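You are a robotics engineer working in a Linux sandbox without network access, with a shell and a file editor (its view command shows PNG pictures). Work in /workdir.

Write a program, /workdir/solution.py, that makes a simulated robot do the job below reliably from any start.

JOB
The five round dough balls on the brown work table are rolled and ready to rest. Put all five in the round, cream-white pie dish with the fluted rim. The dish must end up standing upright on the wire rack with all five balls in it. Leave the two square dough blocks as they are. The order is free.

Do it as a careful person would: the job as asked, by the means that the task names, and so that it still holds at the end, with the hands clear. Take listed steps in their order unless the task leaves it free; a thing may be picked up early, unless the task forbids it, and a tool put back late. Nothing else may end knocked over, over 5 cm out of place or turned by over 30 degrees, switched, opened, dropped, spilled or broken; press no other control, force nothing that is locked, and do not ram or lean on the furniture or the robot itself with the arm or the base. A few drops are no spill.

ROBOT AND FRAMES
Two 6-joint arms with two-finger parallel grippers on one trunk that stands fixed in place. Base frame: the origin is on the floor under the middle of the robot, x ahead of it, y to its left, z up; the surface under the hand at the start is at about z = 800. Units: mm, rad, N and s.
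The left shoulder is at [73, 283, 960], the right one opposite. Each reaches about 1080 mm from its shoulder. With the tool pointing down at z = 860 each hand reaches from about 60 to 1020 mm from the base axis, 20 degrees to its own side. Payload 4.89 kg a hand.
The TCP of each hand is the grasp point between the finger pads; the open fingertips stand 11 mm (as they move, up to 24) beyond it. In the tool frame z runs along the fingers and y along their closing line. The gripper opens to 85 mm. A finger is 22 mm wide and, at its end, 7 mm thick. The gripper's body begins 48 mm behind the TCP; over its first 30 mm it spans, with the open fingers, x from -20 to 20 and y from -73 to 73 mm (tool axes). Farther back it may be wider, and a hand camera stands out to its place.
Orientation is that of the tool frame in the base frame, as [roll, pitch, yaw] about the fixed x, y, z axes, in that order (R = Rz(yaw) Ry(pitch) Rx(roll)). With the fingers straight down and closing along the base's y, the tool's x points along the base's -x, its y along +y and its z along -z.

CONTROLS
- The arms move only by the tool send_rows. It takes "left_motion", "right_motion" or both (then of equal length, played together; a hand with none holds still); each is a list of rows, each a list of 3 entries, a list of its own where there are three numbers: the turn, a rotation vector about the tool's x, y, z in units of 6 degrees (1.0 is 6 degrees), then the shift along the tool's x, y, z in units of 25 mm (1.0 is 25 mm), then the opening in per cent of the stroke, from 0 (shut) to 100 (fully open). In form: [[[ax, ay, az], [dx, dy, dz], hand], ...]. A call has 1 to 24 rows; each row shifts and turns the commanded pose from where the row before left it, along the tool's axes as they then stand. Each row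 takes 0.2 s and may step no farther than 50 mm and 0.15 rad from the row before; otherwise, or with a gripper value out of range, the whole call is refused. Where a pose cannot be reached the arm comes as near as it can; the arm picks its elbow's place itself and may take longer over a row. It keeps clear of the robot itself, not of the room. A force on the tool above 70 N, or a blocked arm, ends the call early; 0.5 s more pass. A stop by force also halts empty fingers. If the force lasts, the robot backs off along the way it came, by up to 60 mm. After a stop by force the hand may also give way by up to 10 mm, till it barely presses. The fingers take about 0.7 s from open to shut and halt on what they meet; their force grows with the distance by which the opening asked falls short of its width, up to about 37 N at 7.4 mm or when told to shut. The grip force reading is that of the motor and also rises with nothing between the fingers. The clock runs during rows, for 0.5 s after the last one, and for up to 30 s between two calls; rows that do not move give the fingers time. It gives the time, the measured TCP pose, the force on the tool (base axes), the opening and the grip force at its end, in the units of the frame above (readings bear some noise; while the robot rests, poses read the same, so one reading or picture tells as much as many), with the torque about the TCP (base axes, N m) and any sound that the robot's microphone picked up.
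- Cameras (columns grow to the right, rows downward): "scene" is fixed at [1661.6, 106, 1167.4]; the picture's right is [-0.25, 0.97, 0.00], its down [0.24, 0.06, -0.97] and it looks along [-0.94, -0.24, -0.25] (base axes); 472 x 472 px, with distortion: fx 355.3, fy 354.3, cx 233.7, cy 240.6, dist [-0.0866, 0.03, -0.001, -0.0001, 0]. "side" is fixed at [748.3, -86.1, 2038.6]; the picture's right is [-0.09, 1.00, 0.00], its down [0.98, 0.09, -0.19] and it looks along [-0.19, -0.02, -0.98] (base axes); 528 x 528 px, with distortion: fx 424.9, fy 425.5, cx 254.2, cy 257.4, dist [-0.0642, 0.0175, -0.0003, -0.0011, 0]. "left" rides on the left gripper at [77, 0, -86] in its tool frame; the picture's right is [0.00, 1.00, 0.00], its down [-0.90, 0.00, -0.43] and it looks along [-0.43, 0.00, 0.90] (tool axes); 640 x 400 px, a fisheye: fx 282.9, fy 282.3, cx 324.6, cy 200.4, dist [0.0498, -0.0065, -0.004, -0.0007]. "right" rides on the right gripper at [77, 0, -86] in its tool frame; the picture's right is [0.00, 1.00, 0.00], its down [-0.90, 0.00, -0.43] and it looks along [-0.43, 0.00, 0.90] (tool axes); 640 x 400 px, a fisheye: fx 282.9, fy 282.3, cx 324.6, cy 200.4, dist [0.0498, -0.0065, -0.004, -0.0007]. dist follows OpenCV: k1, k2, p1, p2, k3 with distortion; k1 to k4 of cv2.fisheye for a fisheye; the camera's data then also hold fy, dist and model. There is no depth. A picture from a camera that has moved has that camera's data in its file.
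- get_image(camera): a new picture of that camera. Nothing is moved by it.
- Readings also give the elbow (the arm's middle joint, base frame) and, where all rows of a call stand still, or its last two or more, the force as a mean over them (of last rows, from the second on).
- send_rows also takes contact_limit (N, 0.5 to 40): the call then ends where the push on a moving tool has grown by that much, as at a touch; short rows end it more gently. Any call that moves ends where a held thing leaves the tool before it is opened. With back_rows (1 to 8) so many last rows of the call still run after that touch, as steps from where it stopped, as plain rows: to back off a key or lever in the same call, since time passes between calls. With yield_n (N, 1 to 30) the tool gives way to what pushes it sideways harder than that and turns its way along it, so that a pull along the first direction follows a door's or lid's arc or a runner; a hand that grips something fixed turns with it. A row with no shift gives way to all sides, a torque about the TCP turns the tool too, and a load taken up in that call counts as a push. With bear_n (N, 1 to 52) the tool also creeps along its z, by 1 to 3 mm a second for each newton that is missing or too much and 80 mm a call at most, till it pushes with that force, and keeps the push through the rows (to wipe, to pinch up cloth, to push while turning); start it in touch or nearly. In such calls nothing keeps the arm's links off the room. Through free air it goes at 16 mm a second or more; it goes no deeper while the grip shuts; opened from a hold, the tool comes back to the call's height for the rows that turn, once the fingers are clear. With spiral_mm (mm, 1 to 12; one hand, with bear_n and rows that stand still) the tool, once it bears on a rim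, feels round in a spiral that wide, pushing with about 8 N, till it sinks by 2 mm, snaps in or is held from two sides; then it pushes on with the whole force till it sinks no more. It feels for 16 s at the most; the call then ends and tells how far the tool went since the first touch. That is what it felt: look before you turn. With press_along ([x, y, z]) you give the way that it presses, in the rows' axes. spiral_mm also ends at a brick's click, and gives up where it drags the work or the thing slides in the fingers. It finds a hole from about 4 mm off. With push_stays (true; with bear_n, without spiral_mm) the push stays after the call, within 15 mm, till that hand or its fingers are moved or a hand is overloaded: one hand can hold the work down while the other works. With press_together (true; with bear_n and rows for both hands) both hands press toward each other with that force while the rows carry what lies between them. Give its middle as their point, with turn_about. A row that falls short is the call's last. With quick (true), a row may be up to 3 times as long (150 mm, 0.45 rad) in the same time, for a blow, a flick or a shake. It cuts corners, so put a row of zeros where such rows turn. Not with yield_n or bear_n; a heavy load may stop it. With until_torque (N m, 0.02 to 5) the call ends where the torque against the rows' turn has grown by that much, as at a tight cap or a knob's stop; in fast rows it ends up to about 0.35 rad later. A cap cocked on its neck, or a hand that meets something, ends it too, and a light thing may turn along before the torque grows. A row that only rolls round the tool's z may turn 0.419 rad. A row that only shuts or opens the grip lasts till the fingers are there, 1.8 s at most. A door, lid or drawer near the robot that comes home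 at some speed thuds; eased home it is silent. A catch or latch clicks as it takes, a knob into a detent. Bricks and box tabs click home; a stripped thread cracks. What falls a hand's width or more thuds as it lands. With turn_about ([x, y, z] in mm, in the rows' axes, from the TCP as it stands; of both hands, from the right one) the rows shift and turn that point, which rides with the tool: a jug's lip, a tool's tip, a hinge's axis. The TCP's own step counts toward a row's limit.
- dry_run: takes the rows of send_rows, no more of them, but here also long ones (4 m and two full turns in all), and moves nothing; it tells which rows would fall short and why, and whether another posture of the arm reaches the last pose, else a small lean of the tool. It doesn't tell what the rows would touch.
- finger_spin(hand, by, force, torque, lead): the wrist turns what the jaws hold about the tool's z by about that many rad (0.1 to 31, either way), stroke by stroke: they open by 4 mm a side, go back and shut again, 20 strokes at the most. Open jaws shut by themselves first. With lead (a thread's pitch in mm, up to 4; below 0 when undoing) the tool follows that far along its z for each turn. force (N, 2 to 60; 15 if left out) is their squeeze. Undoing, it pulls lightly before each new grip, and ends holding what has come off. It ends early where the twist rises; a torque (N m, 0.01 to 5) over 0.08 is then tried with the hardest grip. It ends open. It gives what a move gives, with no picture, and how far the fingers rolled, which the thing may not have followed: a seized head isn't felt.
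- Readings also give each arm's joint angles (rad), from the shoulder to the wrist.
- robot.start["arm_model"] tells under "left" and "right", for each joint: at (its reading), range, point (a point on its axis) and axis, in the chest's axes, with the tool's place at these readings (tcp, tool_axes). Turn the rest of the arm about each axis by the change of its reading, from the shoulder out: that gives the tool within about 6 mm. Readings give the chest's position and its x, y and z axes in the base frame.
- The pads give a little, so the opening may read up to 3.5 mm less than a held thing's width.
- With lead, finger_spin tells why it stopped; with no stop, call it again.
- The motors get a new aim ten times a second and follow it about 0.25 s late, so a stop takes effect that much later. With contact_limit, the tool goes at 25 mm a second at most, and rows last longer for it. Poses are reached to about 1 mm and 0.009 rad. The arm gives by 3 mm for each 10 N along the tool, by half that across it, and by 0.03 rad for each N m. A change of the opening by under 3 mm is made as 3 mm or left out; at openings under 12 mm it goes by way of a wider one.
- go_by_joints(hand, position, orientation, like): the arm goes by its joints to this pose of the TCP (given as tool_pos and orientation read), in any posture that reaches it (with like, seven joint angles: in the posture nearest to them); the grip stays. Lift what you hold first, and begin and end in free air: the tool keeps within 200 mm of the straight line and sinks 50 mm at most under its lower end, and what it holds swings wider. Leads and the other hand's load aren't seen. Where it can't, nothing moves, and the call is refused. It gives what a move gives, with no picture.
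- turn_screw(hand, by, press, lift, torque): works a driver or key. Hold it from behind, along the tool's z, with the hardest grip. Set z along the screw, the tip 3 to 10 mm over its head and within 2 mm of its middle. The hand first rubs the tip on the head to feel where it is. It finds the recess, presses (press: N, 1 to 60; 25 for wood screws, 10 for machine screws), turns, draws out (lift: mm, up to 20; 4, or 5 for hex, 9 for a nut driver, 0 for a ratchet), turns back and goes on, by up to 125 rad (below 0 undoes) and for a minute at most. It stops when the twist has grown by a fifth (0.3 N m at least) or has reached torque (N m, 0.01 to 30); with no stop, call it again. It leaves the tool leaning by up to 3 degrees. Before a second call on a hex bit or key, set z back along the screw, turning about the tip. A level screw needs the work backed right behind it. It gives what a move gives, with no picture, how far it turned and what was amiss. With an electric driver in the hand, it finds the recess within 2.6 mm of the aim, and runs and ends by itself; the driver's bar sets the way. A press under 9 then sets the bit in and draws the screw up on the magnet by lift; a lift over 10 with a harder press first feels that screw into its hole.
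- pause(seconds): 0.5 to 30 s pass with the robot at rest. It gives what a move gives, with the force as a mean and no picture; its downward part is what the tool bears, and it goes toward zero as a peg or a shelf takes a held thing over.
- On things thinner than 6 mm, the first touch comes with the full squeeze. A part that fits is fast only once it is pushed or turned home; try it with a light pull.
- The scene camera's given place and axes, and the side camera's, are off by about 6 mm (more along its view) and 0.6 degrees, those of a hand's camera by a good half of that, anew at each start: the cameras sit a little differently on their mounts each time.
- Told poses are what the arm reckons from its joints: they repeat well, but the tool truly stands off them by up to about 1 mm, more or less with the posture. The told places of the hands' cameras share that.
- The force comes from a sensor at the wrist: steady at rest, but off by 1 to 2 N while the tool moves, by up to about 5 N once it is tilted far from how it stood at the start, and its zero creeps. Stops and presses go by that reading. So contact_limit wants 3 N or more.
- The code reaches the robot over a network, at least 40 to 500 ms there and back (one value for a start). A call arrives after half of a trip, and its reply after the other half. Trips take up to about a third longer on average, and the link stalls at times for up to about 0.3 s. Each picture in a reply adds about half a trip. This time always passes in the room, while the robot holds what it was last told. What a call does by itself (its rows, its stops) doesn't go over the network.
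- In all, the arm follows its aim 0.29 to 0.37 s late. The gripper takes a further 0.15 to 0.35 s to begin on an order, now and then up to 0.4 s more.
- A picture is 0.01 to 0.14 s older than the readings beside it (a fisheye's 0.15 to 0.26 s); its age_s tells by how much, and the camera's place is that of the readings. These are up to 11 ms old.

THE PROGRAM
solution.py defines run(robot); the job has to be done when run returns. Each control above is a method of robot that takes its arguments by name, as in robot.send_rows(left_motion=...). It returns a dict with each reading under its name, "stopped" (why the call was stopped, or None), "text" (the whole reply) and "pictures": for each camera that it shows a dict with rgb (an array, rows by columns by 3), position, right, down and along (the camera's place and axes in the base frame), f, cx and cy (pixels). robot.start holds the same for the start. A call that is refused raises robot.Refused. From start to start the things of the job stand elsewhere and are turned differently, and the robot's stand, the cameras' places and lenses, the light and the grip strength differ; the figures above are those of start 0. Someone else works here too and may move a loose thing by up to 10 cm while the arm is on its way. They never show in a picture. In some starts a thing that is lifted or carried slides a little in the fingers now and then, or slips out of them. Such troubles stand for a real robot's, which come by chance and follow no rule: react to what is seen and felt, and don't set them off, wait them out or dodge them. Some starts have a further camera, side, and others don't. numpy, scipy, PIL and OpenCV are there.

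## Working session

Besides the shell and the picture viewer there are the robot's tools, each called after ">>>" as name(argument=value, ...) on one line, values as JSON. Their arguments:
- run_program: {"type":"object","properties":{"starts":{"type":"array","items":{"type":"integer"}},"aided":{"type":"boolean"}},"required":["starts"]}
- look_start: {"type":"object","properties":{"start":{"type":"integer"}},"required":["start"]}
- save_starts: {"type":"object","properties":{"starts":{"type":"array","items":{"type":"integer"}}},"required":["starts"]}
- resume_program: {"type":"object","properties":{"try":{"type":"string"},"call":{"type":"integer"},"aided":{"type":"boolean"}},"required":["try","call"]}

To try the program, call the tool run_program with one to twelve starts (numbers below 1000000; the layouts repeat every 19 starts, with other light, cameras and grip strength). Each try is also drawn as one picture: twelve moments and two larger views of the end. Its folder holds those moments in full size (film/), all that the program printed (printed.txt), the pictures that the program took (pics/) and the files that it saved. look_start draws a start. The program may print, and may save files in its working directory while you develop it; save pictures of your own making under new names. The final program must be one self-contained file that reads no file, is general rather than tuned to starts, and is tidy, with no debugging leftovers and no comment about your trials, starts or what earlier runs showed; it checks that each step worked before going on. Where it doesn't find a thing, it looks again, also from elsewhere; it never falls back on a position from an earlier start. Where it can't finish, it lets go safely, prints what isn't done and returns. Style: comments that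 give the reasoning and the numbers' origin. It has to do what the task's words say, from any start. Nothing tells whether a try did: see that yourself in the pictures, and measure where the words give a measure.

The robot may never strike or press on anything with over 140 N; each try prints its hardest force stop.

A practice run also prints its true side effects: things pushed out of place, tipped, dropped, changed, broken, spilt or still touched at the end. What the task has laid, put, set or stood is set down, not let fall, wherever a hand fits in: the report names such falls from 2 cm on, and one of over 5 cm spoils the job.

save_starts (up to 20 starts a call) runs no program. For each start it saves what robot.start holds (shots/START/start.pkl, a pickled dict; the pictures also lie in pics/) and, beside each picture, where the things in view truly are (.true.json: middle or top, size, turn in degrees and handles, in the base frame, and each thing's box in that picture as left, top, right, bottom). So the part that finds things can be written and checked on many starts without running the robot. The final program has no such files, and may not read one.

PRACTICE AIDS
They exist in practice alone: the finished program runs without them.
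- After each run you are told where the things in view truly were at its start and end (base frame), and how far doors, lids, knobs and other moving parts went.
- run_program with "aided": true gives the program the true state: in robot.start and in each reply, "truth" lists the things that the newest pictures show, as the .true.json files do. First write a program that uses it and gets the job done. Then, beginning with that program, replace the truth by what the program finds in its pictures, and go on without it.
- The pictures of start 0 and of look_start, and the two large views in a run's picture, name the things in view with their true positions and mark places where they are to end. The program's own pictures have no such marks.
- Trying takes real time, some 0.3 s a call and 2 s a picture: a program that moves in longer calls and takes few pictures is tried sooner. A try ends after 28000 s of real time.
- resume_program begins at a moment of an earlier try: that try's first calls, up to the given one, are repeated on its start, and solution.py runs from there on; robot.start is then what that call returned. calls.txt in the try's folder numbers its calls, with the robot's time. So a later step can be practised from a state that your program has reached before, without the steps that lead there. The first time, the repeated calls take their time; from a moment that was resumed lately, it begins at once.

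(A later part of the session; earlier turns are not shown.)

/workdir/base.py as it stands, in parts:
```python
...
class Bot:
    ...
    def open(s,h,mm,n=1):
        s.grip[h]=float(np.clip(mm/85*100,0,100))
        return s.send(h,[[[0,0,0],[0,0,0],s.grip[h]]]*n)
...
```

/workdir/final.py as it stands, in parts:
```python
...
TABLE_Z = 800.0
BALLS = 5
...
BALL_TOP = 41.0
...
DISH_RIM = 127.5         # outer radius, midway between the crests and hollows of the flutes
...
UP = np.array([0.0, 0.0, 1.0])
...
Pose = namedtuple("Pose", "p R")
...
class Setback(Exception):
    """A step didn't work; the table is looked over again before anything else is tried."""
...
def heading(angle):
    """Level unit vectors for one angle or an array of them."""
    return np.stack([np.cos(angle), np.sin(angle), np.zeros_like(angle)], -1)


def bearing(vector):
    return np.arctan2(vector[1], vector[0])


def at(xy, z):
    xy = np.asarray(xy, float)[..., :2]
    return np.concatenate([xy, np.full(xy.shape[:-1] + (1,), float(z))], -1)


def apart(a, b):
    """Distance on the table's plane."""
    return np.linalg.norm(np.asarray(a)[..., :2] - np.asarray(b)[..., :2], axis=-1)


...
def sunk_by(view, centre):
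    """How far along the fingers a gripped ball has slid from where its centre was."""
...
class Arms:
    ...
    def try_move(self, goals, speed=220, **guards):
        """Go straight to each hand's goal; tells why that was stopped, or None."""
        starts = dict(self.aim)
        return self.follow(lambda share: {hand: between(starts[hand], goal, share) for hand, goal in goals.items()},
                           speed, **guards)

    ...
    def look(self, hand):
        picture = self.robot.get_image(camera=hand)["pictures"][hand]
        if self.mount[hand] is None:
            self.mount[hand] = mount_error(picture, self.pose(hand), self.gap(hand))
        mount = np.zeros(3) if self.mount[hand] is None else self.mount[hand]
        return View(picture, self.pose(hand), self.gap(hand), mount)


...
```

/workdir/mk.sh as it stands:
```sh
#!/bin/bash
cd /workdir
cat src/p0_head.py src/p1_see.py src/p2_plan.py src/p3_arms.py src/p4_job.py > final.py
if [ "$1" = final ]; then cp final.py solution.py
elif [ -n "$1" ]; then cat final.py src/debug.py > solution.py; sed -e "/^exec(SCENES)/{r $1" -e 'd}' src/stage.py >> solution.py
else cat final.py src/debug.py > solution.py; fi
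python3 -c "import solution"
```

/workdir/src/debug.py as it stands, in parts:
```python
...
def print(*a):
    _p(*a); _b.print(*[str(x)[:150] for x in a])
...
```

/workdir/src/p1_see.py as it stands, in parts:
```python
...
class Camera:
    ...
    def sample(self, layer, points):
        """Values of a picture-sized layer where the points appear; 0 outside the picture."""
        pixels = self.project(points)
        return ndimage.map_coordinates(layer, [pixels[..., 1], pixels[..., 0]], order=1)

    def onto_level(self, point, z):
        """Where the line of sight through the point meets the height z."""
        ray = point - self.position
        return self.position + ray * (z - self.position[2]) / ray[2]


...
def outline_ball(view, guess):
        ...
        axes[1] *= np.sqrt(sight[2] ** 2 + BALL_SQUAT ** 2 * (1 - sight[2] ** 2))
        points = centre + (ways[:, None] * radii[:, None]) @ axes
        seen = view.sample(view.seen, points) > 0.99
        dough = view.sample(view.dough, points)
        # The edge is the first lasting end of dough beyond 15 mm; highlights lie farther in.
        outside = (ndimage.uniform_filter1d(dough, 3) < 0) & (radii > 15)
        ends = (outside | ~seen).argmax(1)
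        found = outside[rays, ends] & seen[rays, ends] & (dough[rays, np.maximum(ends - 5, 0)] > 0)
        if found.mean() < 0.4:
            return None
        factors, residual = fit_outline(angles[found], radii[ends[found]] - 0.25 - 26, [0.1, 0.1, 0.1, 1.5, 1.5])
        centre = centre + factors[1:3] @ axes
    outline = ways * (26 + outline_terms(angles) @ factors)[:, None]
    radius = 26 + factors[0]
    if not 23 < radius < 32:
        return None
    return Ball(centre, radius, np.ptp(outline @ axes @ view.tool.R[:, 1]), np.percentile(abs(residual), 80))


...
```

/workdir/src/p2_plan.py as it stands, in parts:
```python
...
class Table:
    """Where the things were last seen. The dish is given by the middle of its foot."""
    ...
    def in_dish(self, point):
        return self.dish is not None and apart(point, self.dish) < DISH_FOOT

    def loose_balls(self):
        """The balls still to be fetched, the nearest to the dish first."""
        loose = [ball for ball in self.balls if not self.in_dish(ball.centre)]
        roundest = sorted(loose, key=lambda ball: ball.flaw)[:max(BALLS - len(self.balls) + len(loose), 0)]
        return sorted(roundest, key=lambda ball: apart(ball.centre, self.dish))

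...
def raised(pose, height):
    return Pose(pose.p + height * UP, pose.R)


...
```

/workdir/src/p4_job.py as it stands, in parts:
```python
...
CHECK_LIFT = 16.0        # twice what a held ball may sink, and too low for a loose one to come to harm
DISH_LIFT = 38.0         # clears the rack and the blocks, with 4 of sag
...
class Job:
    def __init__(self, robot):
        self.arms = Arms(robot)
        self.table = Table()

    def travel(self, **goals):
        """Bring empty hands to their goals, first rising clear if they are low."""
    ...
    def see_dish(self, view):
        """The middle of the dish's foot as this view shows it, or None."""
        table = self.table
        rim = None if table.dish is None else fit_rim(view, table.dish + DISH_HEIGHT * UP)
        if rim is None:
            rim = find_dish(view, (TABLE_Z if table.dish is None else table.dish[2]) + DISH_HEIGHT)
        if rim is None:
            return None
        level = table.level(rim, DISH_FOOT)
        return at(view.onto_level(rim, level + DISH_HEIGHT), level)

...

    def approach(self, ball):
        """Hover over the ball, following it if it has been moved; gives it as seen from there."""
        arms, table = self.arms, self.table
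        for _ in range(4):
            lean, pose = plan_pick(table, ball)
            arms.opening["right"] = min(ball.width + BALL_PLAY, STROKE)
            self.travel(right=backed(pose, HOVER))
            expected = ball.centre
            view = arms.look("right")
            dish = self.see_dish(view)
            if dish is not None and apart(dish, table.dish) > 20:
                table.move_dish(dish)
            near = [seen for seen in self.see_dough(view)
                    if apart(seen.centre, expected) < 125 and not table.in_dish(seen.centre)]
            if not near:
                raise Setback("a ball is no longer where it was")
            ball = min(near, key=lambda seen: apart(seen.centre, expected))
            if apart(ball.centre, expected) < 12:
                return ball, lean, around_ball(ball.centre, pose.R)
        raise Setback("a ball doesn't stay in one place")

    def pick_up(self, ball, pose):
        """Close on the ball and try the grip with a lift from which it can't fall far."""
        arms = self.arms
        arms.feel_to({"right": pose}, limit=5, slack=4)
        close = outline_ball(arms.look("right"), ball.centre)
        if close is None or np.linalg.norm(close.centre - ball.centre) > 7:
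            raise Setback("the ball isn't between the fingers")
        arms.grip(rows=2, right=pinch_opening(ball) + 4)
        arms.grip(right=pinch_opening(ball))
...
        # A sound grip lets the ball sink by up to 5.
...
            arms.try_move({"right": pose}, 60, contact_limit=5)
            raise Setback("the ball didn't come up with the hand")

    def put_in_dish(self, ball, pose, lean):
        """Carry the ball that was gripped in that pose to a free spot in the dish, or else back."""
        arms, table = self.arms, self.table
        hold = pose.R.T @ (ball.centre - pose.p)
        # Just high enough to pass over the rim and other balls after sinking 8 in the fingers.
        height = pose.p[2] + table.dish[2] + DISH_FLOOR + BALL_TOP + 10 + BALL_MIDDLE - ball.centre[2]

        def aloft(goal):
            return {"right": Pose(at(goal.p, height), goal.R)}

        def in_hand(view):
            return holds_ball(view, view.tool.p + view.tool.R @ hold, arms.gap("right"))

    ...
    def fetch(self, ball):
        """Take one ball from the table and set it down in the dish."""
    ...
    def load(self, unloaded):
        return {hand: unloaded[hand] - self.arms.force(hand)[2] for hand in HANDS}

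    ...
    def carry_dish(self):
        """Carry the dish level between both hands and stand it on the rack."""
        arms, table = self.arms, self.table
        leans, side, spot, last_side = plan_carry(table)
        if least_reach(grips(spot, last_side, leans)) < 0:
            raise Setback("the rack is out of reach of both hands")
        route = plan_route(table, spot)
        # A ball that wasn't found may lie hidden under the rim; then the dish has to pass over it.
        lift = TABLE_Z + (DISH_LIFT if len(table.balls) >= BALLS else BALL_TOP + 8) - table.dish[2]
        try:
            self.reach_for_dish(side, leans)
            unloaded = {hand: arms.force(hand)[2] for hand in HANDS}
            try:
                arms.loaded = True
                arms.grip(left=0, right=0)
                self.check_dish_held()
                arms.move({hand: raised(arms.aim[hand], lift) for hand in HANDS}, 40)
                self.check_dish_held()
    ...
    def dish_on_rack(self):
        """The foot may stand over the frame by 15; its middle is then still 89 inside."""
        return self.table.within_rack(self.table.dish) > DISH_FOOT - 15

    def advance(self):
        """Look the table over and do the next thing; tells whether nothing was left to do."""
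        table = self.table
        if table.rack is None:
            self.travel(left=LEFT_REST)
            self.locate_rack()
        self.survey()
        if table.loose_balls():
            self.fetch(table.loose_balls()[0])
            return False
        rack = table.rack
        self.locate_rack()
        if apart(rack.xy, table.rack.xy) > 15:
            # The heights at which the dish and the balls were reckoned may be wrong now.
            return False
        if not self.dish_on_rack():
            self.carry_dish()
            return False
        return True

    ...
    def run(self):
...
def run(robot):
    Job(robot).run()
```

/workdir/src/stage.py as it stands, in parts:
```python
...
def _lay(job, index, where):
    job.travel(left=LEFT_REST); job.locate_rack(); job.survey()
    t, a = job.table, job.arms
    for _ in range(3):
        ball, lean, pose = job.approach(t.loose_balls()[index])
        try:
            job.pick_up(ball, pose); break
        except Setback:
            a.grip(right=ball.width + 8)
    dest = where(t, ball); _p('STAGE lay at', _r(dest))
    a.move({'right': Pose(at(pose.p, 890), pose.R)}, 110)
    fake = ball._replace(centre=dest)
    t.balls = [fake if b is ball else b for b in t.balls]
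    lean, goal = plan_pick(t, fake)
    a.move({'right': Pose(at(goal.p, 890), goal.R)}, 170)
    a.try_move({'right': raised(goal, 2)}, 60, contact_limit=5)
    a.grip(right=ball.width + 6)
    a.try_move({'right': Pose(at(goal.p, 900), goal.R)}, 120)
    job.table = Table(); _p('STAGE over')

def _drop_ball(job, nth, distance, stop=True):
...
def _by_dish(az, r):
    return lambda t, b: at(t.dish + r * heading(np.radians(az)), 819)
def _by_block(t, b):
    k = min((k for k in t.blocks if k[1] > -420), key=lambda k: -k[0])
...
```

```bash
cd /workdir && grep -n "STAGE over" runs/015_start23/log.txt runs/015_start25/log.txt; awk '/STAGE over/{p=1} p' runs/015_start23/log.txt | cut -c1-200 | sed -n 8,75p | grep -v "^      truth"; echo; awk '/STAGE over/{p=1} p' runs/015_start25/log.txt | cut -c1-200 | grep -B9 -m1 Setback
```

```text
runs/015_start23/log.txt:45:STAGE over
runs/015_start25/log.txt:41:STAGE over
      find_rack ([867.2, -444.2], 91)
   [28] t=58.6 R n16 p(400.9 41.2 1239.8) F(0.2 -0.4 -0.4) T(0.07 0.02 0.00) o85.0/85.0 g0.0 
   [29] pic right
      see_dish [454.7, -86.5, 800.0]
      see_dough ([(694, 29, 0.4), (511, 248, 0.4), (712, 160, 0.4)], 'known', 3, 'blocks', [[524, -274], [560, -272], [615, -61]])
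   [30] t=61.5 R n6 p(559.6 59.7 1199.5) F(-0.3 -0.3 -0.1) T(0.03 -0.05 0.01) o85.0/85.0 g0.1 
   [31] pic right
      see_dough ([(695, 29, 0.5), (612, -62, 0.7), (513, 248, 0.3), (675, 272, 0.4), (714, 160, 0.4)], 'known', 5, 'blocks', [[524, -272], [562, -272]])
   [32] t=65.4 R n11 p(612.1 -61.5 910.4) F(-0.3 0.0 -0.1) T(0.00 -0.03 0.01) o71.0/70.7 g0.0 
   [33] pic right
      see_dish [455.3, -84.5, 800.0]
      see_dough ([(612, -60, 1.4), (514, 244, 0.6), (694, 30, 0.3)], 'known', 5, 'blocks', [[572, -263], [524, -272]])
   [34] t=70.7 R n11 p(611.6 -60.3 824.9) F(-0.3 -0.4 0.2) T(0.05 -0.04 0.00) o71.0/70.7 g0.0 
   [35] pic right
   [36] t=73.0 R n4 p(611.6 -60.3 825.1) F(-0.3 -0.1 0.6) T(0.02 -0.04 0.00) o71.0/71.0 g0.0 
   [37] t=75.0 R n5 p(611.8 -60.3 899.4) F(-0.3 -0.2 -0.5) T(0.01 -0.04 -0.01) o71.0/71.0 g0.0 
Setback: the ball isn't between the fingers.
   [38] t=79.0 R n15 p(399.4 41.5 1239.8) F(0.0 -0.2 -1.1) T(0.03 -0.01 0.00) o85.0/85.0 g0.1 
   [39] pic right
      see_dish [455.1, -86.6, 800.0]
      see_dough ([(695, 28, 0.5), (511, 248, 0.4), (713, 159, 0.5)], 'known', 3, 'blocks', [[521, -273], [564, -272], [616, -62]])
   [40] t=81.9 R n6 p(559.8 60.6 1199.1) F(-0.1 -0.2 -0.1) T(0.03 -0.01 0.00) o85.0/85.0 g0.2 
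   [41] pic right
      see_dough ([(696, 29, 0.6), (612, -62, 0.6), (513, 248, 0.3), (675, 272, 0.4), (714, 160, 0.3)], 'known', 5, 'blocks', [[526, -274], [562, -272]])
   [42] t=85.8 R n11 p(613.8 -62.2 910.7) F(0.2 0.1 -0.1) T(-0.01 0.04 0.01) o71.0/70.6 g0.1 
   [43] pic right
      see_dish [455.4, -84.2, 800.0]
      see_dough ([(612, -59, 1.3), (513, 245, 0.5), (695, 30, 0.2)], 'known', 5, 'blocks', [[572, -263], [526, -274]])
   [44] t=91.1 R n11 p(611.1 -59.6 824.9) F(-0.5 -0.1 0.2) T(0.02 -0.06 0.01) o71.0/70.6 g0.2 
   [45] pic right
   [46] t=93.4 R n4 p(611.2 -59.6 825.0) F(-0.5 -0.3 0.3) T(0.04 -0.06 0.00) o71.0/71.0 g0.0 
   [47] t=95.4 R n5 p(611.9 -59.3 900.0) F(-0.1 0.0 -0.2) T(0.00 0.00 -0.01) o71.0/71.0 g0.0 
Setback: the ball isn't between the fingers.
   [48] t=99.5 R n15 p(401.1 41.9 1240.8) F(-0.1 -0.3 -0.6) T(0.05 -0.01 0.00) o85.0/85.0 g0.1 
   [49] pic right
      see_dish [455.1, -86.8, 800.0]
      see_dough ([(695, 28, 0.4), (511, 248, 0.6), (713, 159, 0.4)], 'known', 3, 'blocks', [[522, -273], [562, -274], [616, -62]])
   [50] t=102.4 R n6 p(560.2 58.9 1199.0) F(-0.1 -0.5 -0.3) T(0.07 -0.01 0.01) o85.0/85.0 g0.1 
   [51] pic right
      see_dough ([(696, 29, 0.5), (612, -61, 0.8), (675, 272, 0.5), (513, 249, 0.3), (714, 160, 0.4)], 'known', 5, 'blocks', [[526, -272], [566, -270]])
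   [52] t=106.3 R n11 p(610.6 -62.1 910.6) F(-0.6 -0.5 0.2) T(0.05 -0.07 0.00) o71.0/71.0 g0.1 
   [53] pic right
      see_dish [455.2, -84.5, 800.0]
      see_dough ([(612, -60, 1.4), (514, 245, 0.5), (694, 30, 0.3)], 'known', 5, 'blocks', [[571, -264], [526, -272]])
   [54] t=111.6 R n11 p(611.1 -60.1 824.3) F(0.1 -0.5 0.1) T(0.07 0.01 0.01) o71.0/71.0 g0.1 
   [55] pic right
   [56] t=113.9 R n4 p(611.2 -60.1 824.5) F(0.3 -0.4 0.0) T(0.07 0.05 0.00) o71.0/71.0 g0.1 
   [57] t=115.9 R n5 p(610.8 -59.9 899.7) F(0.2 -0.4 -0.3) T(0.05 0.05 0.00) o71.0/71.0 g0.1 
Setback: the ball isn't between the fingers.
   [58] t=120.0 R n15 p(400.2 40.3 1239.6) F(-0.1 -0.2 -0.2) T(0.03 0.00 -0.01) o85.0/85.0 g0.1 
   [59] pic right
      see_dish [454.8, -86.4, 800.0]
      see_dough ([(694, 29, 0.5), (511, 249, 0.5), (712, 160, 0.4)], 'known', 3, 'blocks', [[524, -274], [568, -272], [615, -61]])
   [60] t=122.8 R n6 p(560.5 59.5 1200.9) F(0.0 0.1 0.3) T(-0.03 0.00 0.00) o85.0/85.0 g0.1 
   [61] pic right
      see_dough ([(696, 29, 0.5), (612, -62, 0.8), (513, 248, 0.3), (675, 272, 0.4), (714, 160, 0.3)], 'known', 5, 'blocks', [[528, -272], [564, -270]])
   [62] t=126.7 R n11 p(612.0 -62.1 910.5) F(-0.3 0.4 -0.3) T(-0.06 -0.03 0.01) o71.0/70.8 g0.0 
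   [63] pic right
      see_dish [455.3, -84.8, 800.0]
      see_dough ([(612, -60, 1.4), (695, 30, 0.2), (514, 244, 0.6)], 'known', 5, 'blocks', [[571, -263], [528, -272]])
   [64] t=132.0 R n11 p(611.4 -60.3 824.3) F(0.0 -0.5 0.3) T(0.07 0.00 0.01) o71.0/70.8 g0.1 
   [65] pic right
   [66] t=134.3 R n4 p(611.5 -60.3 824.4) F(0.0 -0.3 0.1) T(0.05 0.01 0.03) o71.0/71.0 g0.1 
   [67] t=136.3 R n5 p(611.1 -60.2 899.8) F(-0.1 0.1 -0.3) T(-0.02 -0.01 0.00) o71.0/71.0 g0.0 
Setback: the ball isn't between the fingers.
   [68] t=140.3 R n15 p(399.9 40.3 1240.2) F(0.1 -0.2 -0.3) T(0.02 0.05 0.00) o85.0/85.0 g0.0 
   [69] pic right
      see_dish [455.0, -86.6, 800.0]

   [45] t=80.3 R n5 p(449.5 -63.4 899.6) F(-0.4 -0.1 0.4) T(0.02 -0.06 -0.02) o57.6/57.5 g0.0 
   [46] t=83.7 R n13 p(400.7 40.1 1239.6) F(-0.2 0.6 -0.2) T(-0.07 -0.05 -0.03) o85.2/85.0 g0.0 
   [47] pic right
      see_dish [450.6, -67.1, 800.0]
      see_dough ([(652, -100, 0.5), (627, 222, 0.4), (480, 85, 1.9), (451, -66, 0.5), (665, 109, 0.4)], 'known', 5, 'blocks', [[512, -320], [474, -322]])
   [48] t=87.5 R n13 p(481.3 85.3 910.5) F(-0.6 0.8 0.3) T(-0.11 -0.10 0.00) o74.4/74.2 g0.1 
   [49] pic right
      see_dish [448.4, -62.8, 800.0]
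      see_dough ([(625, 224, 0.4), (662, 112, 0.3)], 'known', 5, 'blocks', [[512, -320], [474, -322]])
Setback: a ball is no longer where it was.
```

```bash
cd /workdir && cat > sheet.py <<'E'
import sys,pickle,glob,cv2,numpy as np
ims=[]
for a in sys.argv[1:]:
    if ':' in a: run,a=a.split(':')
    f=glob.glob(f'runs/{run}/view{int(a):03d}_*.pkl')[0]; d=pickle.load(open(f,'rb'))
    im=d['picture']['rgb'][:,:,::-1].copy(); cv2.putText(im,run[4:]+':'+a,(5,25),0,.8,(0,255,0),2); ims.append(im)
c=3 if len(ims)>4 else 2
while len(ims)%c: ims.append(ims[0]*0)
cv2.imwrite('v/a.png',np.vstack([np.hstack(ims[i:i+c]) for i in range(0,len(ims),c)]))
E
python3 sheet.py 015_start23:31 33 35 015_start25:47 49; grep -n "STAGE over" -A400 runs/015_start31/log.txt | grep "see_dough\|Setback\|plan_carry" | cut -c1-200 | head -40
```

```text
69-      see_dough ([(644, 32, 0.7), (464, 256, 0.3), (628, 279, 0.5), (665, 165, 0.6)], 'known', 4, 'blocks', [[234, -516], [472, -266], [514, -264]])
72-      see_dough ([(647, 33, 0.6), (466, 256, 0.5), (629, 279, 0.5), (667, 165, 0.5)], 'known', 4, 'blocks', [[471, -264], [510, -264], [597, 38], [234, -516]])
75-      see_dough ([(630, 278, 0.4), (464, 255, 0.5)], 'known', 4, 'blocks', [[474, -268], [510, -266], [597, 38]])
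78-      see_dough ([(644, 35, 0.9), (464, 255, 0.4), (665, 165, 0.4)], 'known', 4, 'blocks', [[480, -260], [516, -262], [603, 34]])
81-      see_dough ([(650, 30, 0.8), (630, 280, 0.4), (669, 165, 0.5), (465, 257, 0.5)], 'known', 4, 'blocks', [[526, -268], [594, 46], [480, -260]])
84-      see_dough ([(669, 166, 0.5)], 'known', 4, 'blocks', [[526, -268], [594, 46], [480, -260]])
88-      see_dough ([(646, 33, 0.5), (629, 278, 0.5), (667, 163, 0.4)], 'known', 4, 'blocks', [[591, 38], [526, -268], [480, -260]])
111-      see_dough ([(473, -47, 1.1), (463, 256, 0.6), (627, 278, 0.4), (665, 165, 0.5)], 'known', 4, 'blocks', [[474, -266], [513, -263], [212, -507], [243, -518], [598, 40]])
114-      see_dough ([(466, 256, 0.4), (630, 279, 0.5), (479, -46, 0.9), (668, 165, 0.4)], 'known', 4, 'blocks', [[476, -264], [518, -262], [592, 42], [212, -507], [243, -518]])
117-      see_dough ([(629, 278, 0.5), (464, 254, 0.5), (472, -51, 0.9)], 'known', 4, 'blocks', [[472, -268], [514, -266], [604, 46]])
120-      see_dough ([(475, -43, 1.2), (465, 255, 0.4), (666, 165, 0.5)], 'known', 4, 'blocks', [[469, -259], [516, -262], [600, 36]])
123-      see_dough ([(630, 280, 0.5), (669, 165, 0.6), (466, 256, 0.3)], 'known', 4, 'blocks', [[526, -268], [591, 47], [469, -259]])
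126-      see_dough ([(669, 165, 0.5)], 'known', 4, 'blocks', [[526, -268], [591, 47], [469, -259]])
130-      see_dough ([(465, 256, 0.5), (665, 165, 0.3), (628, 278, 0.4)], 'known', 4, 'blocks', [[526, -268], [591, 47], [469, -259]])
153-      see_dough ([(464, 256, 0.4), (473, -48, 1.2), (628, 279, 0.4), (424, -92, 0.5)], 'known', 4, 'blocks', [[472, -266], [515, -263], [260, -500], [215, -509], [600, 40]])
156-      see_dough ([(466, 256, 0.4), (629, 279, 0.5), (477, -46, 0.9), (427, -91, 0.4)], 'known', 4, 'blocks', [[476, -264], [514, -262], [592, 40], [260, -500], [215, -509]])
159-      see_dough ([(630, 278, 0.4), (465, 255, 0.4), (472, -52, 0.9), (424, -94, 0.5)], 'known', 4, 'blocks', [[470, -268], [506, -268], [604, 46]])
162-      see_dough ([(473, -43, 1.3), (464, 255, 0.4), (424, -89, 0.6)], 'known', 4, 'blocks', [[468, -260], [514, -262], [600, 36]])
165-      see_dough ([(630, 280, 0.5), (465, 258, 0.8)], 'known', 4, 'blocks', [[528, -266], [592, 47], [468, -260]])
168-      see_dough ([], 'known', 4, 'blocks', [[528, -266], [592, 47], [468, -260]])
172-      see_dough ([(463, 254, 0.4)], 'known', 4, 'blocks', [[528, -266], [592, 47], [468, -260]])
195-      see_dough ([(473, -47, 1.1), (531, -23, 0.6), (627, 278, 0.4), (423, -92, 0.5)], 'known', 4, 'blocks', [[474, -266], [514, -264], [214, -508], [260, -500], [598, 40]])
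198-      see_dough ([(631, 279, 0.4), (480, -47, 0.9), (536, -23, 0.7), (428, -92, 0.5)], 'known', 4, 'blocks', [[516, -264], [476, -266], [594, 40], [214, -508], [260, -500]])
201-      see_dough ([(628, 277, 0.5), (472, -52, 1.1), (531, -26, 0.6), (423, -95, 0.6)], 'known', 4, 'blocks', [[476, -270], [512, -268], [602, 46]])
204-      see_dough ([(475, -44, 1.2), (531, -23, 0.5), (424, -91, 0.5), (628, 277, 0.4)], 'known', 4, 'blocks', [[469, -261], [514, -262], [600, 34]])
207-      see_dough ([(630, 279, 0.5), (536, -26, 0.5)], 'known', 4, 'blocks', [[528, -266], [591, 47], [469, -261]])
210-      see_dough ([], 'known', 4, 'blocks', [[528, -266], [591, 47], [469, -261]])
214-      see_dough ([(627, 278, 0.3)], 'known', 4, 'blocks', [[528, -266], [591, 47], [469, -261]])
237-      see_dough ([(475, -50, 0.8), (533, -25, 0.5), (517, -103, 0.6), (425, -94, 0.7)], 'known', 4, 'blocks', [[476, -268], [514, -266], [278, -504], [602, 44]])
240-      see_dough ([(471, -47, 1.1), (528, -22, 0.5), (421, -91, 0.4), (513, -101, 0.7)], 'known', 4, 'blocks', [[230, -518], [470, -264], [511, -261], [596, 40]])
243-      see_dough ([(478, -46, 1.0), (518, -101, 0.7), (534, -22, 0.8), (427, -91, 0.4)], 'known', 4, 'blocks', [[476, -264], [516, -262], [592, 40], [230, -518]])
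246-      see_dough ([(473, -52, 0.6), (516, -105, 0.4), (531, -26, 0.6), (423, -95, 0.5)], 'known', 4, 'blocks', [[472, -268], [510, -266], [604, 44]])
249-      see_dough ([(475, -43, 1.5), (531, -22, 0.6), (425, -89, 0.6), (516, -100, 0.7)], 'known', 4, 'blocks', [[469, -259], [513, -256], [600, 36]])
252-      see_dough ([(536, -26, 0.5), (520, -104, 0.8)], 'known', 4, 'blocks', [[523, -267], [591, 47], [469, -259]])
255-      see_dough ([], 'known', 4, 'blocks', [[523, -267], [591, 47], [469, -259]])
259-      plan_carry ({'left': 25, 'right': 10}, 'reach', 97, 36, [908.8, -283.7, 818.0], [85.0, 99.0])
345-      see_dough ([(908, -287, 0.8), (957, -248, 0.7), (871, -342, 0.7), (963, -328, 0.8)], 'known', 4, 'blocks', [[523, -267], [591, 47], [469, -259]])
348-      see_dough ([(575, -7, 0.8)], 'known', 5, 'blocks', [[470, -266], [514, -264], [215, -510], [260, -500]])
352-      see_dough ([(576, -8, 0.8)], 'known', 5, 'blocks', [[470, -266], [514, -264], [215, -510], [260, -500]])
363-Setback: the ball didn't come up with the hand.
```

View /workdir/v/a.png

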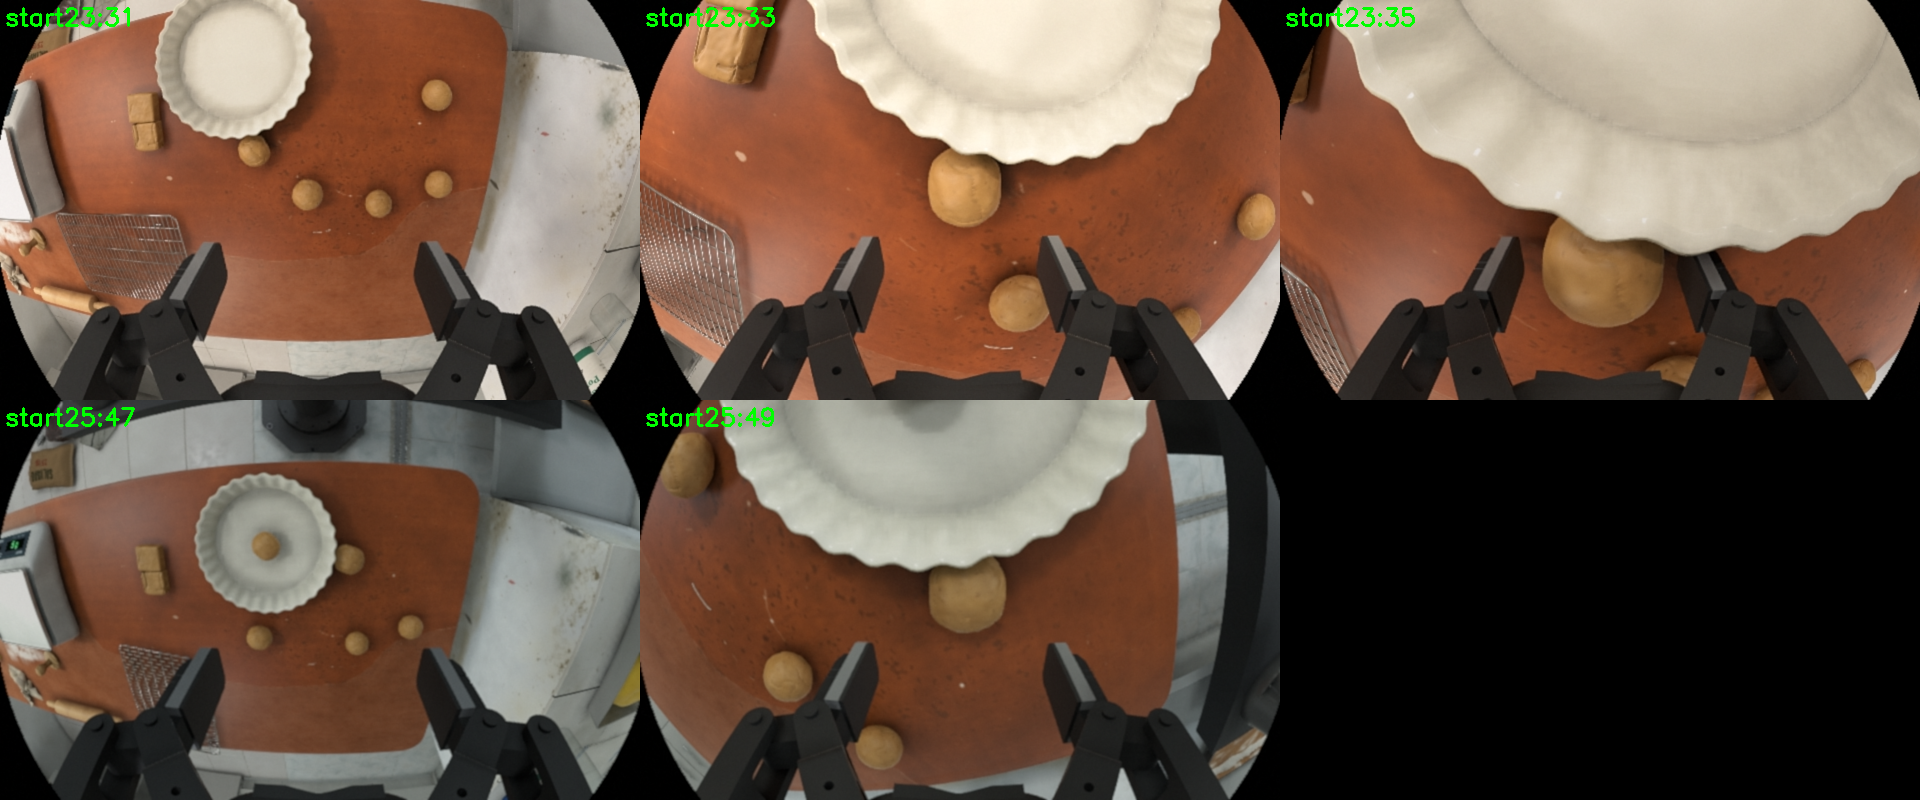

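```bash
cd /workdir && cp src/p1_see.py v/p1_old.py && python3 - <<'E'
def sub(f,a,b):
    s=open(f).read(); assert s.count(a)==1,(f,a); open(f,'w').write(s.replace(a,b))
sub('src/p1_see.py','''        if found.mean() < 0.4:
            return None
''','''        # Round a ball that lies on the saturated table, an edge against white is the dish's rim in front of it.
        beyond = points[rays, np.minimum(ends + 6, len(radii) - 1)]
        if np.mean(found & (view.sample(view.saturation, beyond) > 0.65)) > 0.3:
            found &= view.sample(view.white, beyond) < 0
        if found.mean() < 0.4:
            return None
''')
E
cat > v/stat3.py <<'E'
import sys,glob,pickle,numpy as np
from multiprocessing import Pool
def load(p):
    g={}; exec(open('src/p0_head.py').read()+open(p).read(),g); return g
G=[load('v/p1_old.py'),load('src/p1_see.py')]
def one(f):
    d=pickle.load(open(f,'rb'))
    if not d['truth'] or 'left' in f: return []
    g=G[0]; v=g['View'](d['picture'],g['Pose'](d['p'],d['R']),d['opening'],d['mount'])
    T=[(t['name'],np.array(t['centre'])) for t in d['truth'] if t['name'] in('dough ball','dough block') and 'centre' in t]
    D=[np.array(t['centre']) for t in d['truth'] if t['name']=='pie dish' and 'centre' in t]
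    out=[]
    if d['p'][2]<895: return []
    for k,g in enumerate(G):
        for m,b in g['find_dough'](v):
            if not T: continue
            n,c=min(T,key=lambda t:g['apart'](t[1],m)); 
            dd=g['apart'](D[0],m) if D else 999
            if g['apart'](c,m)>40: n='other'
            e=np.nan if b is None else g['apart'](v.onto_level(b.centre,c[2]),c)
            out.append((f,k,n,dd,d['p'][2],np.nan if b is None else b.radius,np.nan if b is None else b.flaw,e))
    return out
if __name__=='__main__':
    F=sorted(glob.glob('runs/015*/view*.pkl'))+sorted(glob.glob('runs/014*/view*.pkl'))[::2]+sorted(glob.glob('runs/010*/view*.pkl'))[::2]
    X=sum(Pool(4).map(one,F,8),[]); pickle.dump(X,open('v/stat3.pkl','wb'))
E
time python3 v/stat3.py; cat > v/stat3b.py <<'E'
import pickle,numpy as np
np.set_printoptions(precision=1,suppress=True,linewidth=160)
X=pickle.load(open('v/stat3.pkl','rb'))
for name,sel in (('ball free',lambda x:x[2]=='dough ball' and x[3]>175),('ball by dish',lambda x:x[2]=='dough ball' and 104<x[3]<=175),('ball in dish',lambda x:x[2]=='dough ball' and x[3]<=104),('block',lambda x:x[2]=='dough block'),('other',lambda x:x[2]=='other')):
  for hi in (1,0):
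    for k in (0,1):
        A=np.array([x[5:] for x in X if x[1]==k and sel(x) and (x[4]>1050)==hi]).reshape(-1,3); ok=~np.isnan(A[:,0])
        if ok.sum(): print(name,'far' if hi else 'near',k,len(A),ok.sum(),'r',np.percentile(A[ok,0],[0,5,50,95,100]),'flaw',np.percentile(A[ok,1],[0,1,5,50,95,99,100]),'err',np.percentile(A[ok,2],[50,95,100]))
E
python3 v/stat3b.py
```

```text
ball free far 0 735 734 r [24.4 24.9 26.2 28.6 31.6] flaw [0.2 0.3 0.3 0.4 0.7 1.1 1.4] err [ 5.   9.8 17.4]
ball free far 1 735 735 r [24.4 24.9 26.2 28.6 31.6] flaw [0.3 0.3 0.3 0.4 0.7 1.  1.3] err [ 5.   9.8 17.4]
ball free near 0 250 250 r [24.5 25.  26.8 29.  31.5] flaw [0.2 0.2 0.3 0.4 0.8 1.  1.1] err [ 2.8  9.3 15. ]
ball free near 1 250 250 r [24.5 25.  26.8 29.  31.5] flaw [0.2 0.2 0.3 0.4 0.8 1.  1. ] err [ 2.8  9.4 15. ]
ball by dish far 0 91 66 r [23.4 23.5 27.2 28.4 28.5] flaw [0.6 0.6 0.7 1.9 4.  6.2 7.2] err [ 4.7  9.6 20.3]
ball by dish far 1 92 91 r [25.7 27.  28.  29.1 29.5] flaw [0.3 0.3 0.4 0.7 1.6 2.  2.1] err [3.6 7.  7.2]
ball by dish near 0 29 29 r [25.3 26.7 26.9 28.  28.8] flaw [0.9 0.9 1.1 2.  3.9 3.9 3.9] err [1.2 2.5 4.4]
ball by dish near 1 29 29 r [26.1 27.5 28.5 28.8 28.8] flaw [0.5 0.5 0.5 0.7 0.9 2.  2.4] err [2.5 3.  3. ]
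ball in dish far 0 2166 2146 r [24.6 25.8 27.7 30.6 32. ] flaw [0.2 0.3 0.4 0.7 1.3 1.5 2. ] err [ 3.3  7.3 11.1]
ball in dish far 1 2166 2146 r [24.6 25.8 27.7 30.6 32. ] flaw [0.2 0.3 0.4 0.7 1.3 1.5 2. ] err [ 3.3  7.3 11.1]
ball in dish near 0 89 85 r [25.5 25.7 27.8 30.3 31.8] flaw [0.4 0.4 0.4 0.7 1.  1.1 1.2] err [ 4.6  7.6 10.9]
ball in dish near 1 89 85 r [25.5 25.7 27.8 30.3 31.8] flaw [0.4 0.4 0.4 0.7 1.  1.1 1.2] err [ 4.6  7.6 10.9]
block far 0 141 10 r [30.9 31.  31.6 31.9 31.9] flaw [2.8 2.8 2.9 3.3 4.8 5.2 5.3] err [2.6 7.1 9.2]
block far 1 141 12 r [30.7 30.9 31.3 32.  32. ] flaw [2.9 2.9 2.9 3.3 4.7 5.2 5.3] err [3.2 6.7 9.2]
block near 0 42 15 r [29.9 30.3 31.  31.7 31.9] flaw [2.2 2.2 2.6 3.3 5.9 6.2 6.3] err [2.5 3.8 4.8]
block near 1 42 3 r [29.3 29.6 31.4 31.4 31.4] flaw [3.5 3.5 3.6 4.1 5.1 5.2 5.2] err [3.2 4.2 4.3]
other far 0 741 163 r [24.4 26.2 31.3 31.9 32. ] flaw [1.  2.2 2.7 3.8 5.6 6.6 6.9] err [258.9 616.2 670.3]
other far 1 741 166 r [24.4 26.3 31.2 31.9 32. ] flaw [1.  2.1 2.7 3.8 5.6 6.6 6.9] err [258.  616.1 670.3]
other near 0 4 2 r [24.5 24.7 26.6 28.4 28.6] flaw [2.2 2.2 2.4 4.5 6.5 6.7 6.7] err [14.5 24.5 25.6]
other near 1 4 2 r [24.5 24.7 26.6 28.4 28.6] flaw [2.2 2.2 2.4 4.5 6.5 6.7 6.7] err [14.5 24.5 25.6]
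real	2m23.181s
user	4m30.737s
sys	0m12.908s
```

```bash
cd /workdir && python3 - <<'E'
import pickle,numpy as np
X=pickle.load(open('v/stat3.pkl','rb'))
for x in X:
    if x[1]==1 and x[2] in('other','dough block') and x[6]<2.5: print(x[0][5:],x[2],np.round(x[3:],1))
def sub(f,a,b):
    s=open(f).read(); assert s.count(a)==1,(f,a); open(f,'w').write(s.replace(a,b))
J='src/p4_job.py'
sub('src/p2_plan.py','''    def loose_balls(self):
        """The balls still to be fetched, the nearest to the dish first."""
        loose = [ball for ball in self.balls if not self.in_dish(ball.centre)]
        roundest = sorted(loose, key=lambda ball: ball.flaw)[:max(BALLS - len(self.balls) + len(loose), 0)]
''','''    def missing(self):
        """How many of the five balls are not seen in the dish."""
        return max(BALLS - sum(self.in_dish(ball.centre) for ball in self.balls), 0)

    def loose_balls(self):
        """The balls still to be fetched, the nearest to the dish first."""
        loose = [ball for ball in self.balls if not self.in_dish(ball.centre)]
        roundest = sorted(loose, key=lambda ball: ball.flaw)[:self.missing()]
''')
sub(J,'''        self.table = Table()
''','''        self.table = Table()
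        self.reached_for = []
''')
sub(J,'''    def approach(self, ball):
''','''    def next_ball(self):
        """The loose ball least often reached for, or None. One that resists thrice waits till the dish is away."""
        def attempts(ball):
            return sum(apart(ball.centre, place) < 20 for place in self.reached_for)

        ball = min(self.table.loose_balls(), key=attempts, default=None)
        return ball if ball is not None and (attempts(ball) < 3 or self.dish_on_rack()) else None

    def approach(self, ball):
''')
sub(J,'''        """Close on the ball and try the grip with a lift from which it can't fall far."""
        arms = self.arms
''','''        """Close on the ball and check the grip with a low lift; gives the pose from which it has come up."""
        arms, dish = self.arms, self.table.dish
''')
sub(J,'''        arms.try_move({"right": raised(pose, CHECK_LIFT)}, 80)
        # A sound grip lets the ball sink by up to 5.
        if sunk_by(arms.look("right"), close.centre + CHECK_LIFT * UP) > 7.5:
            arms.try_move({"right": pose}, 60, contact_limit=5)
            raise Setback("the ball didn't come up with the hand")
''','''        # A ball under the overhang of the dish's wall is drawn out as it rises.
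        away = heading(bearing(ball.centre - dish)) * max(DISH_RIM + ball.radius + 6 - apart(ball.centre, dish), 0)
        pose = Pose(pose.p + away, pose.R)
        arms.try_move({"right": raised(pose, CHECK_LIFT)}, 80)
        # A sound grip lets the ball sink by up to 6.
        if sunk_by(arms.look("right"), close.centre + away + CHECK_LIFT * UP) > 7.5:
            arms.try_move({"right": pose}, 60, contact_limit=5)
            raise Setback("the ball didn't come up with the hand")
        return pose
''')
sub(J,'''        hold = pose.R.T @ (ball.centre - pose.p)
''','''        hold = np.array([0, 0, (ball.centre[2] - pose.p[2]) / pose.R[2, 2]])
''')
sub(J,'''        arms = self.arms
        ball, lean, pose = self.approach(ball)
        try:
            self.pick_up(ball, pose)
            self.put_in_dish(ball, pose, lean)
''','''        arms = self.arms
        self.reached_for.append(ball.centre)
        ball, lean, pose = self.approach(ball)
        try:
            self.put_in_dish(ball, self.pick_up(ball, pose), lean)
''')
sub(J,'''        # A ball that wasn't found may lie hidden under the rim; then the dish has to pass over it.
        lift = TABLE_Z + (DISH_LIFT if len(table.balls) >= BALLS else BALL_TOP + 8) - table.dish[2]
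''','''        # A ball that isn't in yet may lie right by the wall; then the dish has to pass over it.
        lift = TABLE_Z + (BALL_TOP + 8 if table.missing() else DISH_LIFT) - table.dish[2]
''')
sub(J,'''        if table.loose_balls():
            self.fetch(table.loose_balls()[0])
            return False
''','''        ball = self.next_ball()
        if ball is not None:
            self.fetch(ball)
            return False
''')
sub(J,'''        table = self.table
        inside = sum(table.in_dish(ball.centre) for ball in table.balls)
        undone = [] if inside >= BALLS else [f"only {inside} of the {BALLS} balls are seen in the dish"]
''','''        missing = self.table.missing()
        undone = [f"only {BALLS - missing} of the {BALLS} balls are seen in the dish"] if missing else []
''')
sub('src/stage.py',"dest = where(t, ball); _p","""dest = where(t, ball); _p""")
sub('src/stage.py',"""    return lambda t, b: at(t.dish + r * heading(np.radians(az)), 819)
""","""    def where(t, b):
        c = [at(t.dish + r * heading(np.radians(az + d)), 819) for d in (0, 10, -10, 20, -20, 30, -30, 40, -40)]
        return next(p for p in c if all(apart(p, o.centre) > 62 for o in t.balls if o is not b) and all(apart(p, k) > 70 for k in t.blocks))
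    return where
""")
E
cat > v/scenes3.py <<'E'
scenes = {
 29: lambda j: _drop_ball(j, (2,), 124),
 20: lambda j: _drop_ball(j, (2,), 125),
 32: lambda j: _drop_ball(j, (3,), 127),
 33: lambda j: _drop_ball(j, (5,), 126),
 23: lambda j: _lay(j, 0, _by_dish(10, 158)),
 25: lambda j: _lay(j, 0, _by_dish(80, 158)),
 34: lambda j: _lay(j, 1, _by_dish(110, 158)),
 35: lambda j: _lay(j, 0, _by_dish(-10, 165)),
}
E
./mk.sh v/scenes3.py; awk 'length>120{print FILENAME": "FNR}' final.py
```

```text
015_start25/view057_right.pkl other [ 264.1 1240.5   32.     2.2  262.7]
015_start25/view071_right.pkl other [ 262.7 1198.9   31.9    2.4  258.7]
015_start31/view066_right.pkl other [ 212.3 1200.4   29.3    2.5  212.8]
015_start31/view070_right.pkl other [ 205.3 1101.1   30.9    2.4  205.3]
015_start31/view146_right.pkl other [ 210.1 1200.9   31.8    2.   150.4]
015_start31/view216_right.pkl other [104.7 900.8  28.6   2.2  25.6]
014_start25/view199_right.pkl other [1.0150e+02 1.0999e+03 2.7700e+01 1.0000e+00 3.5000e+00]
010_start5/view151_right.pkl other [ 403.8 1240.5   28.9    2.5  347.7]
```

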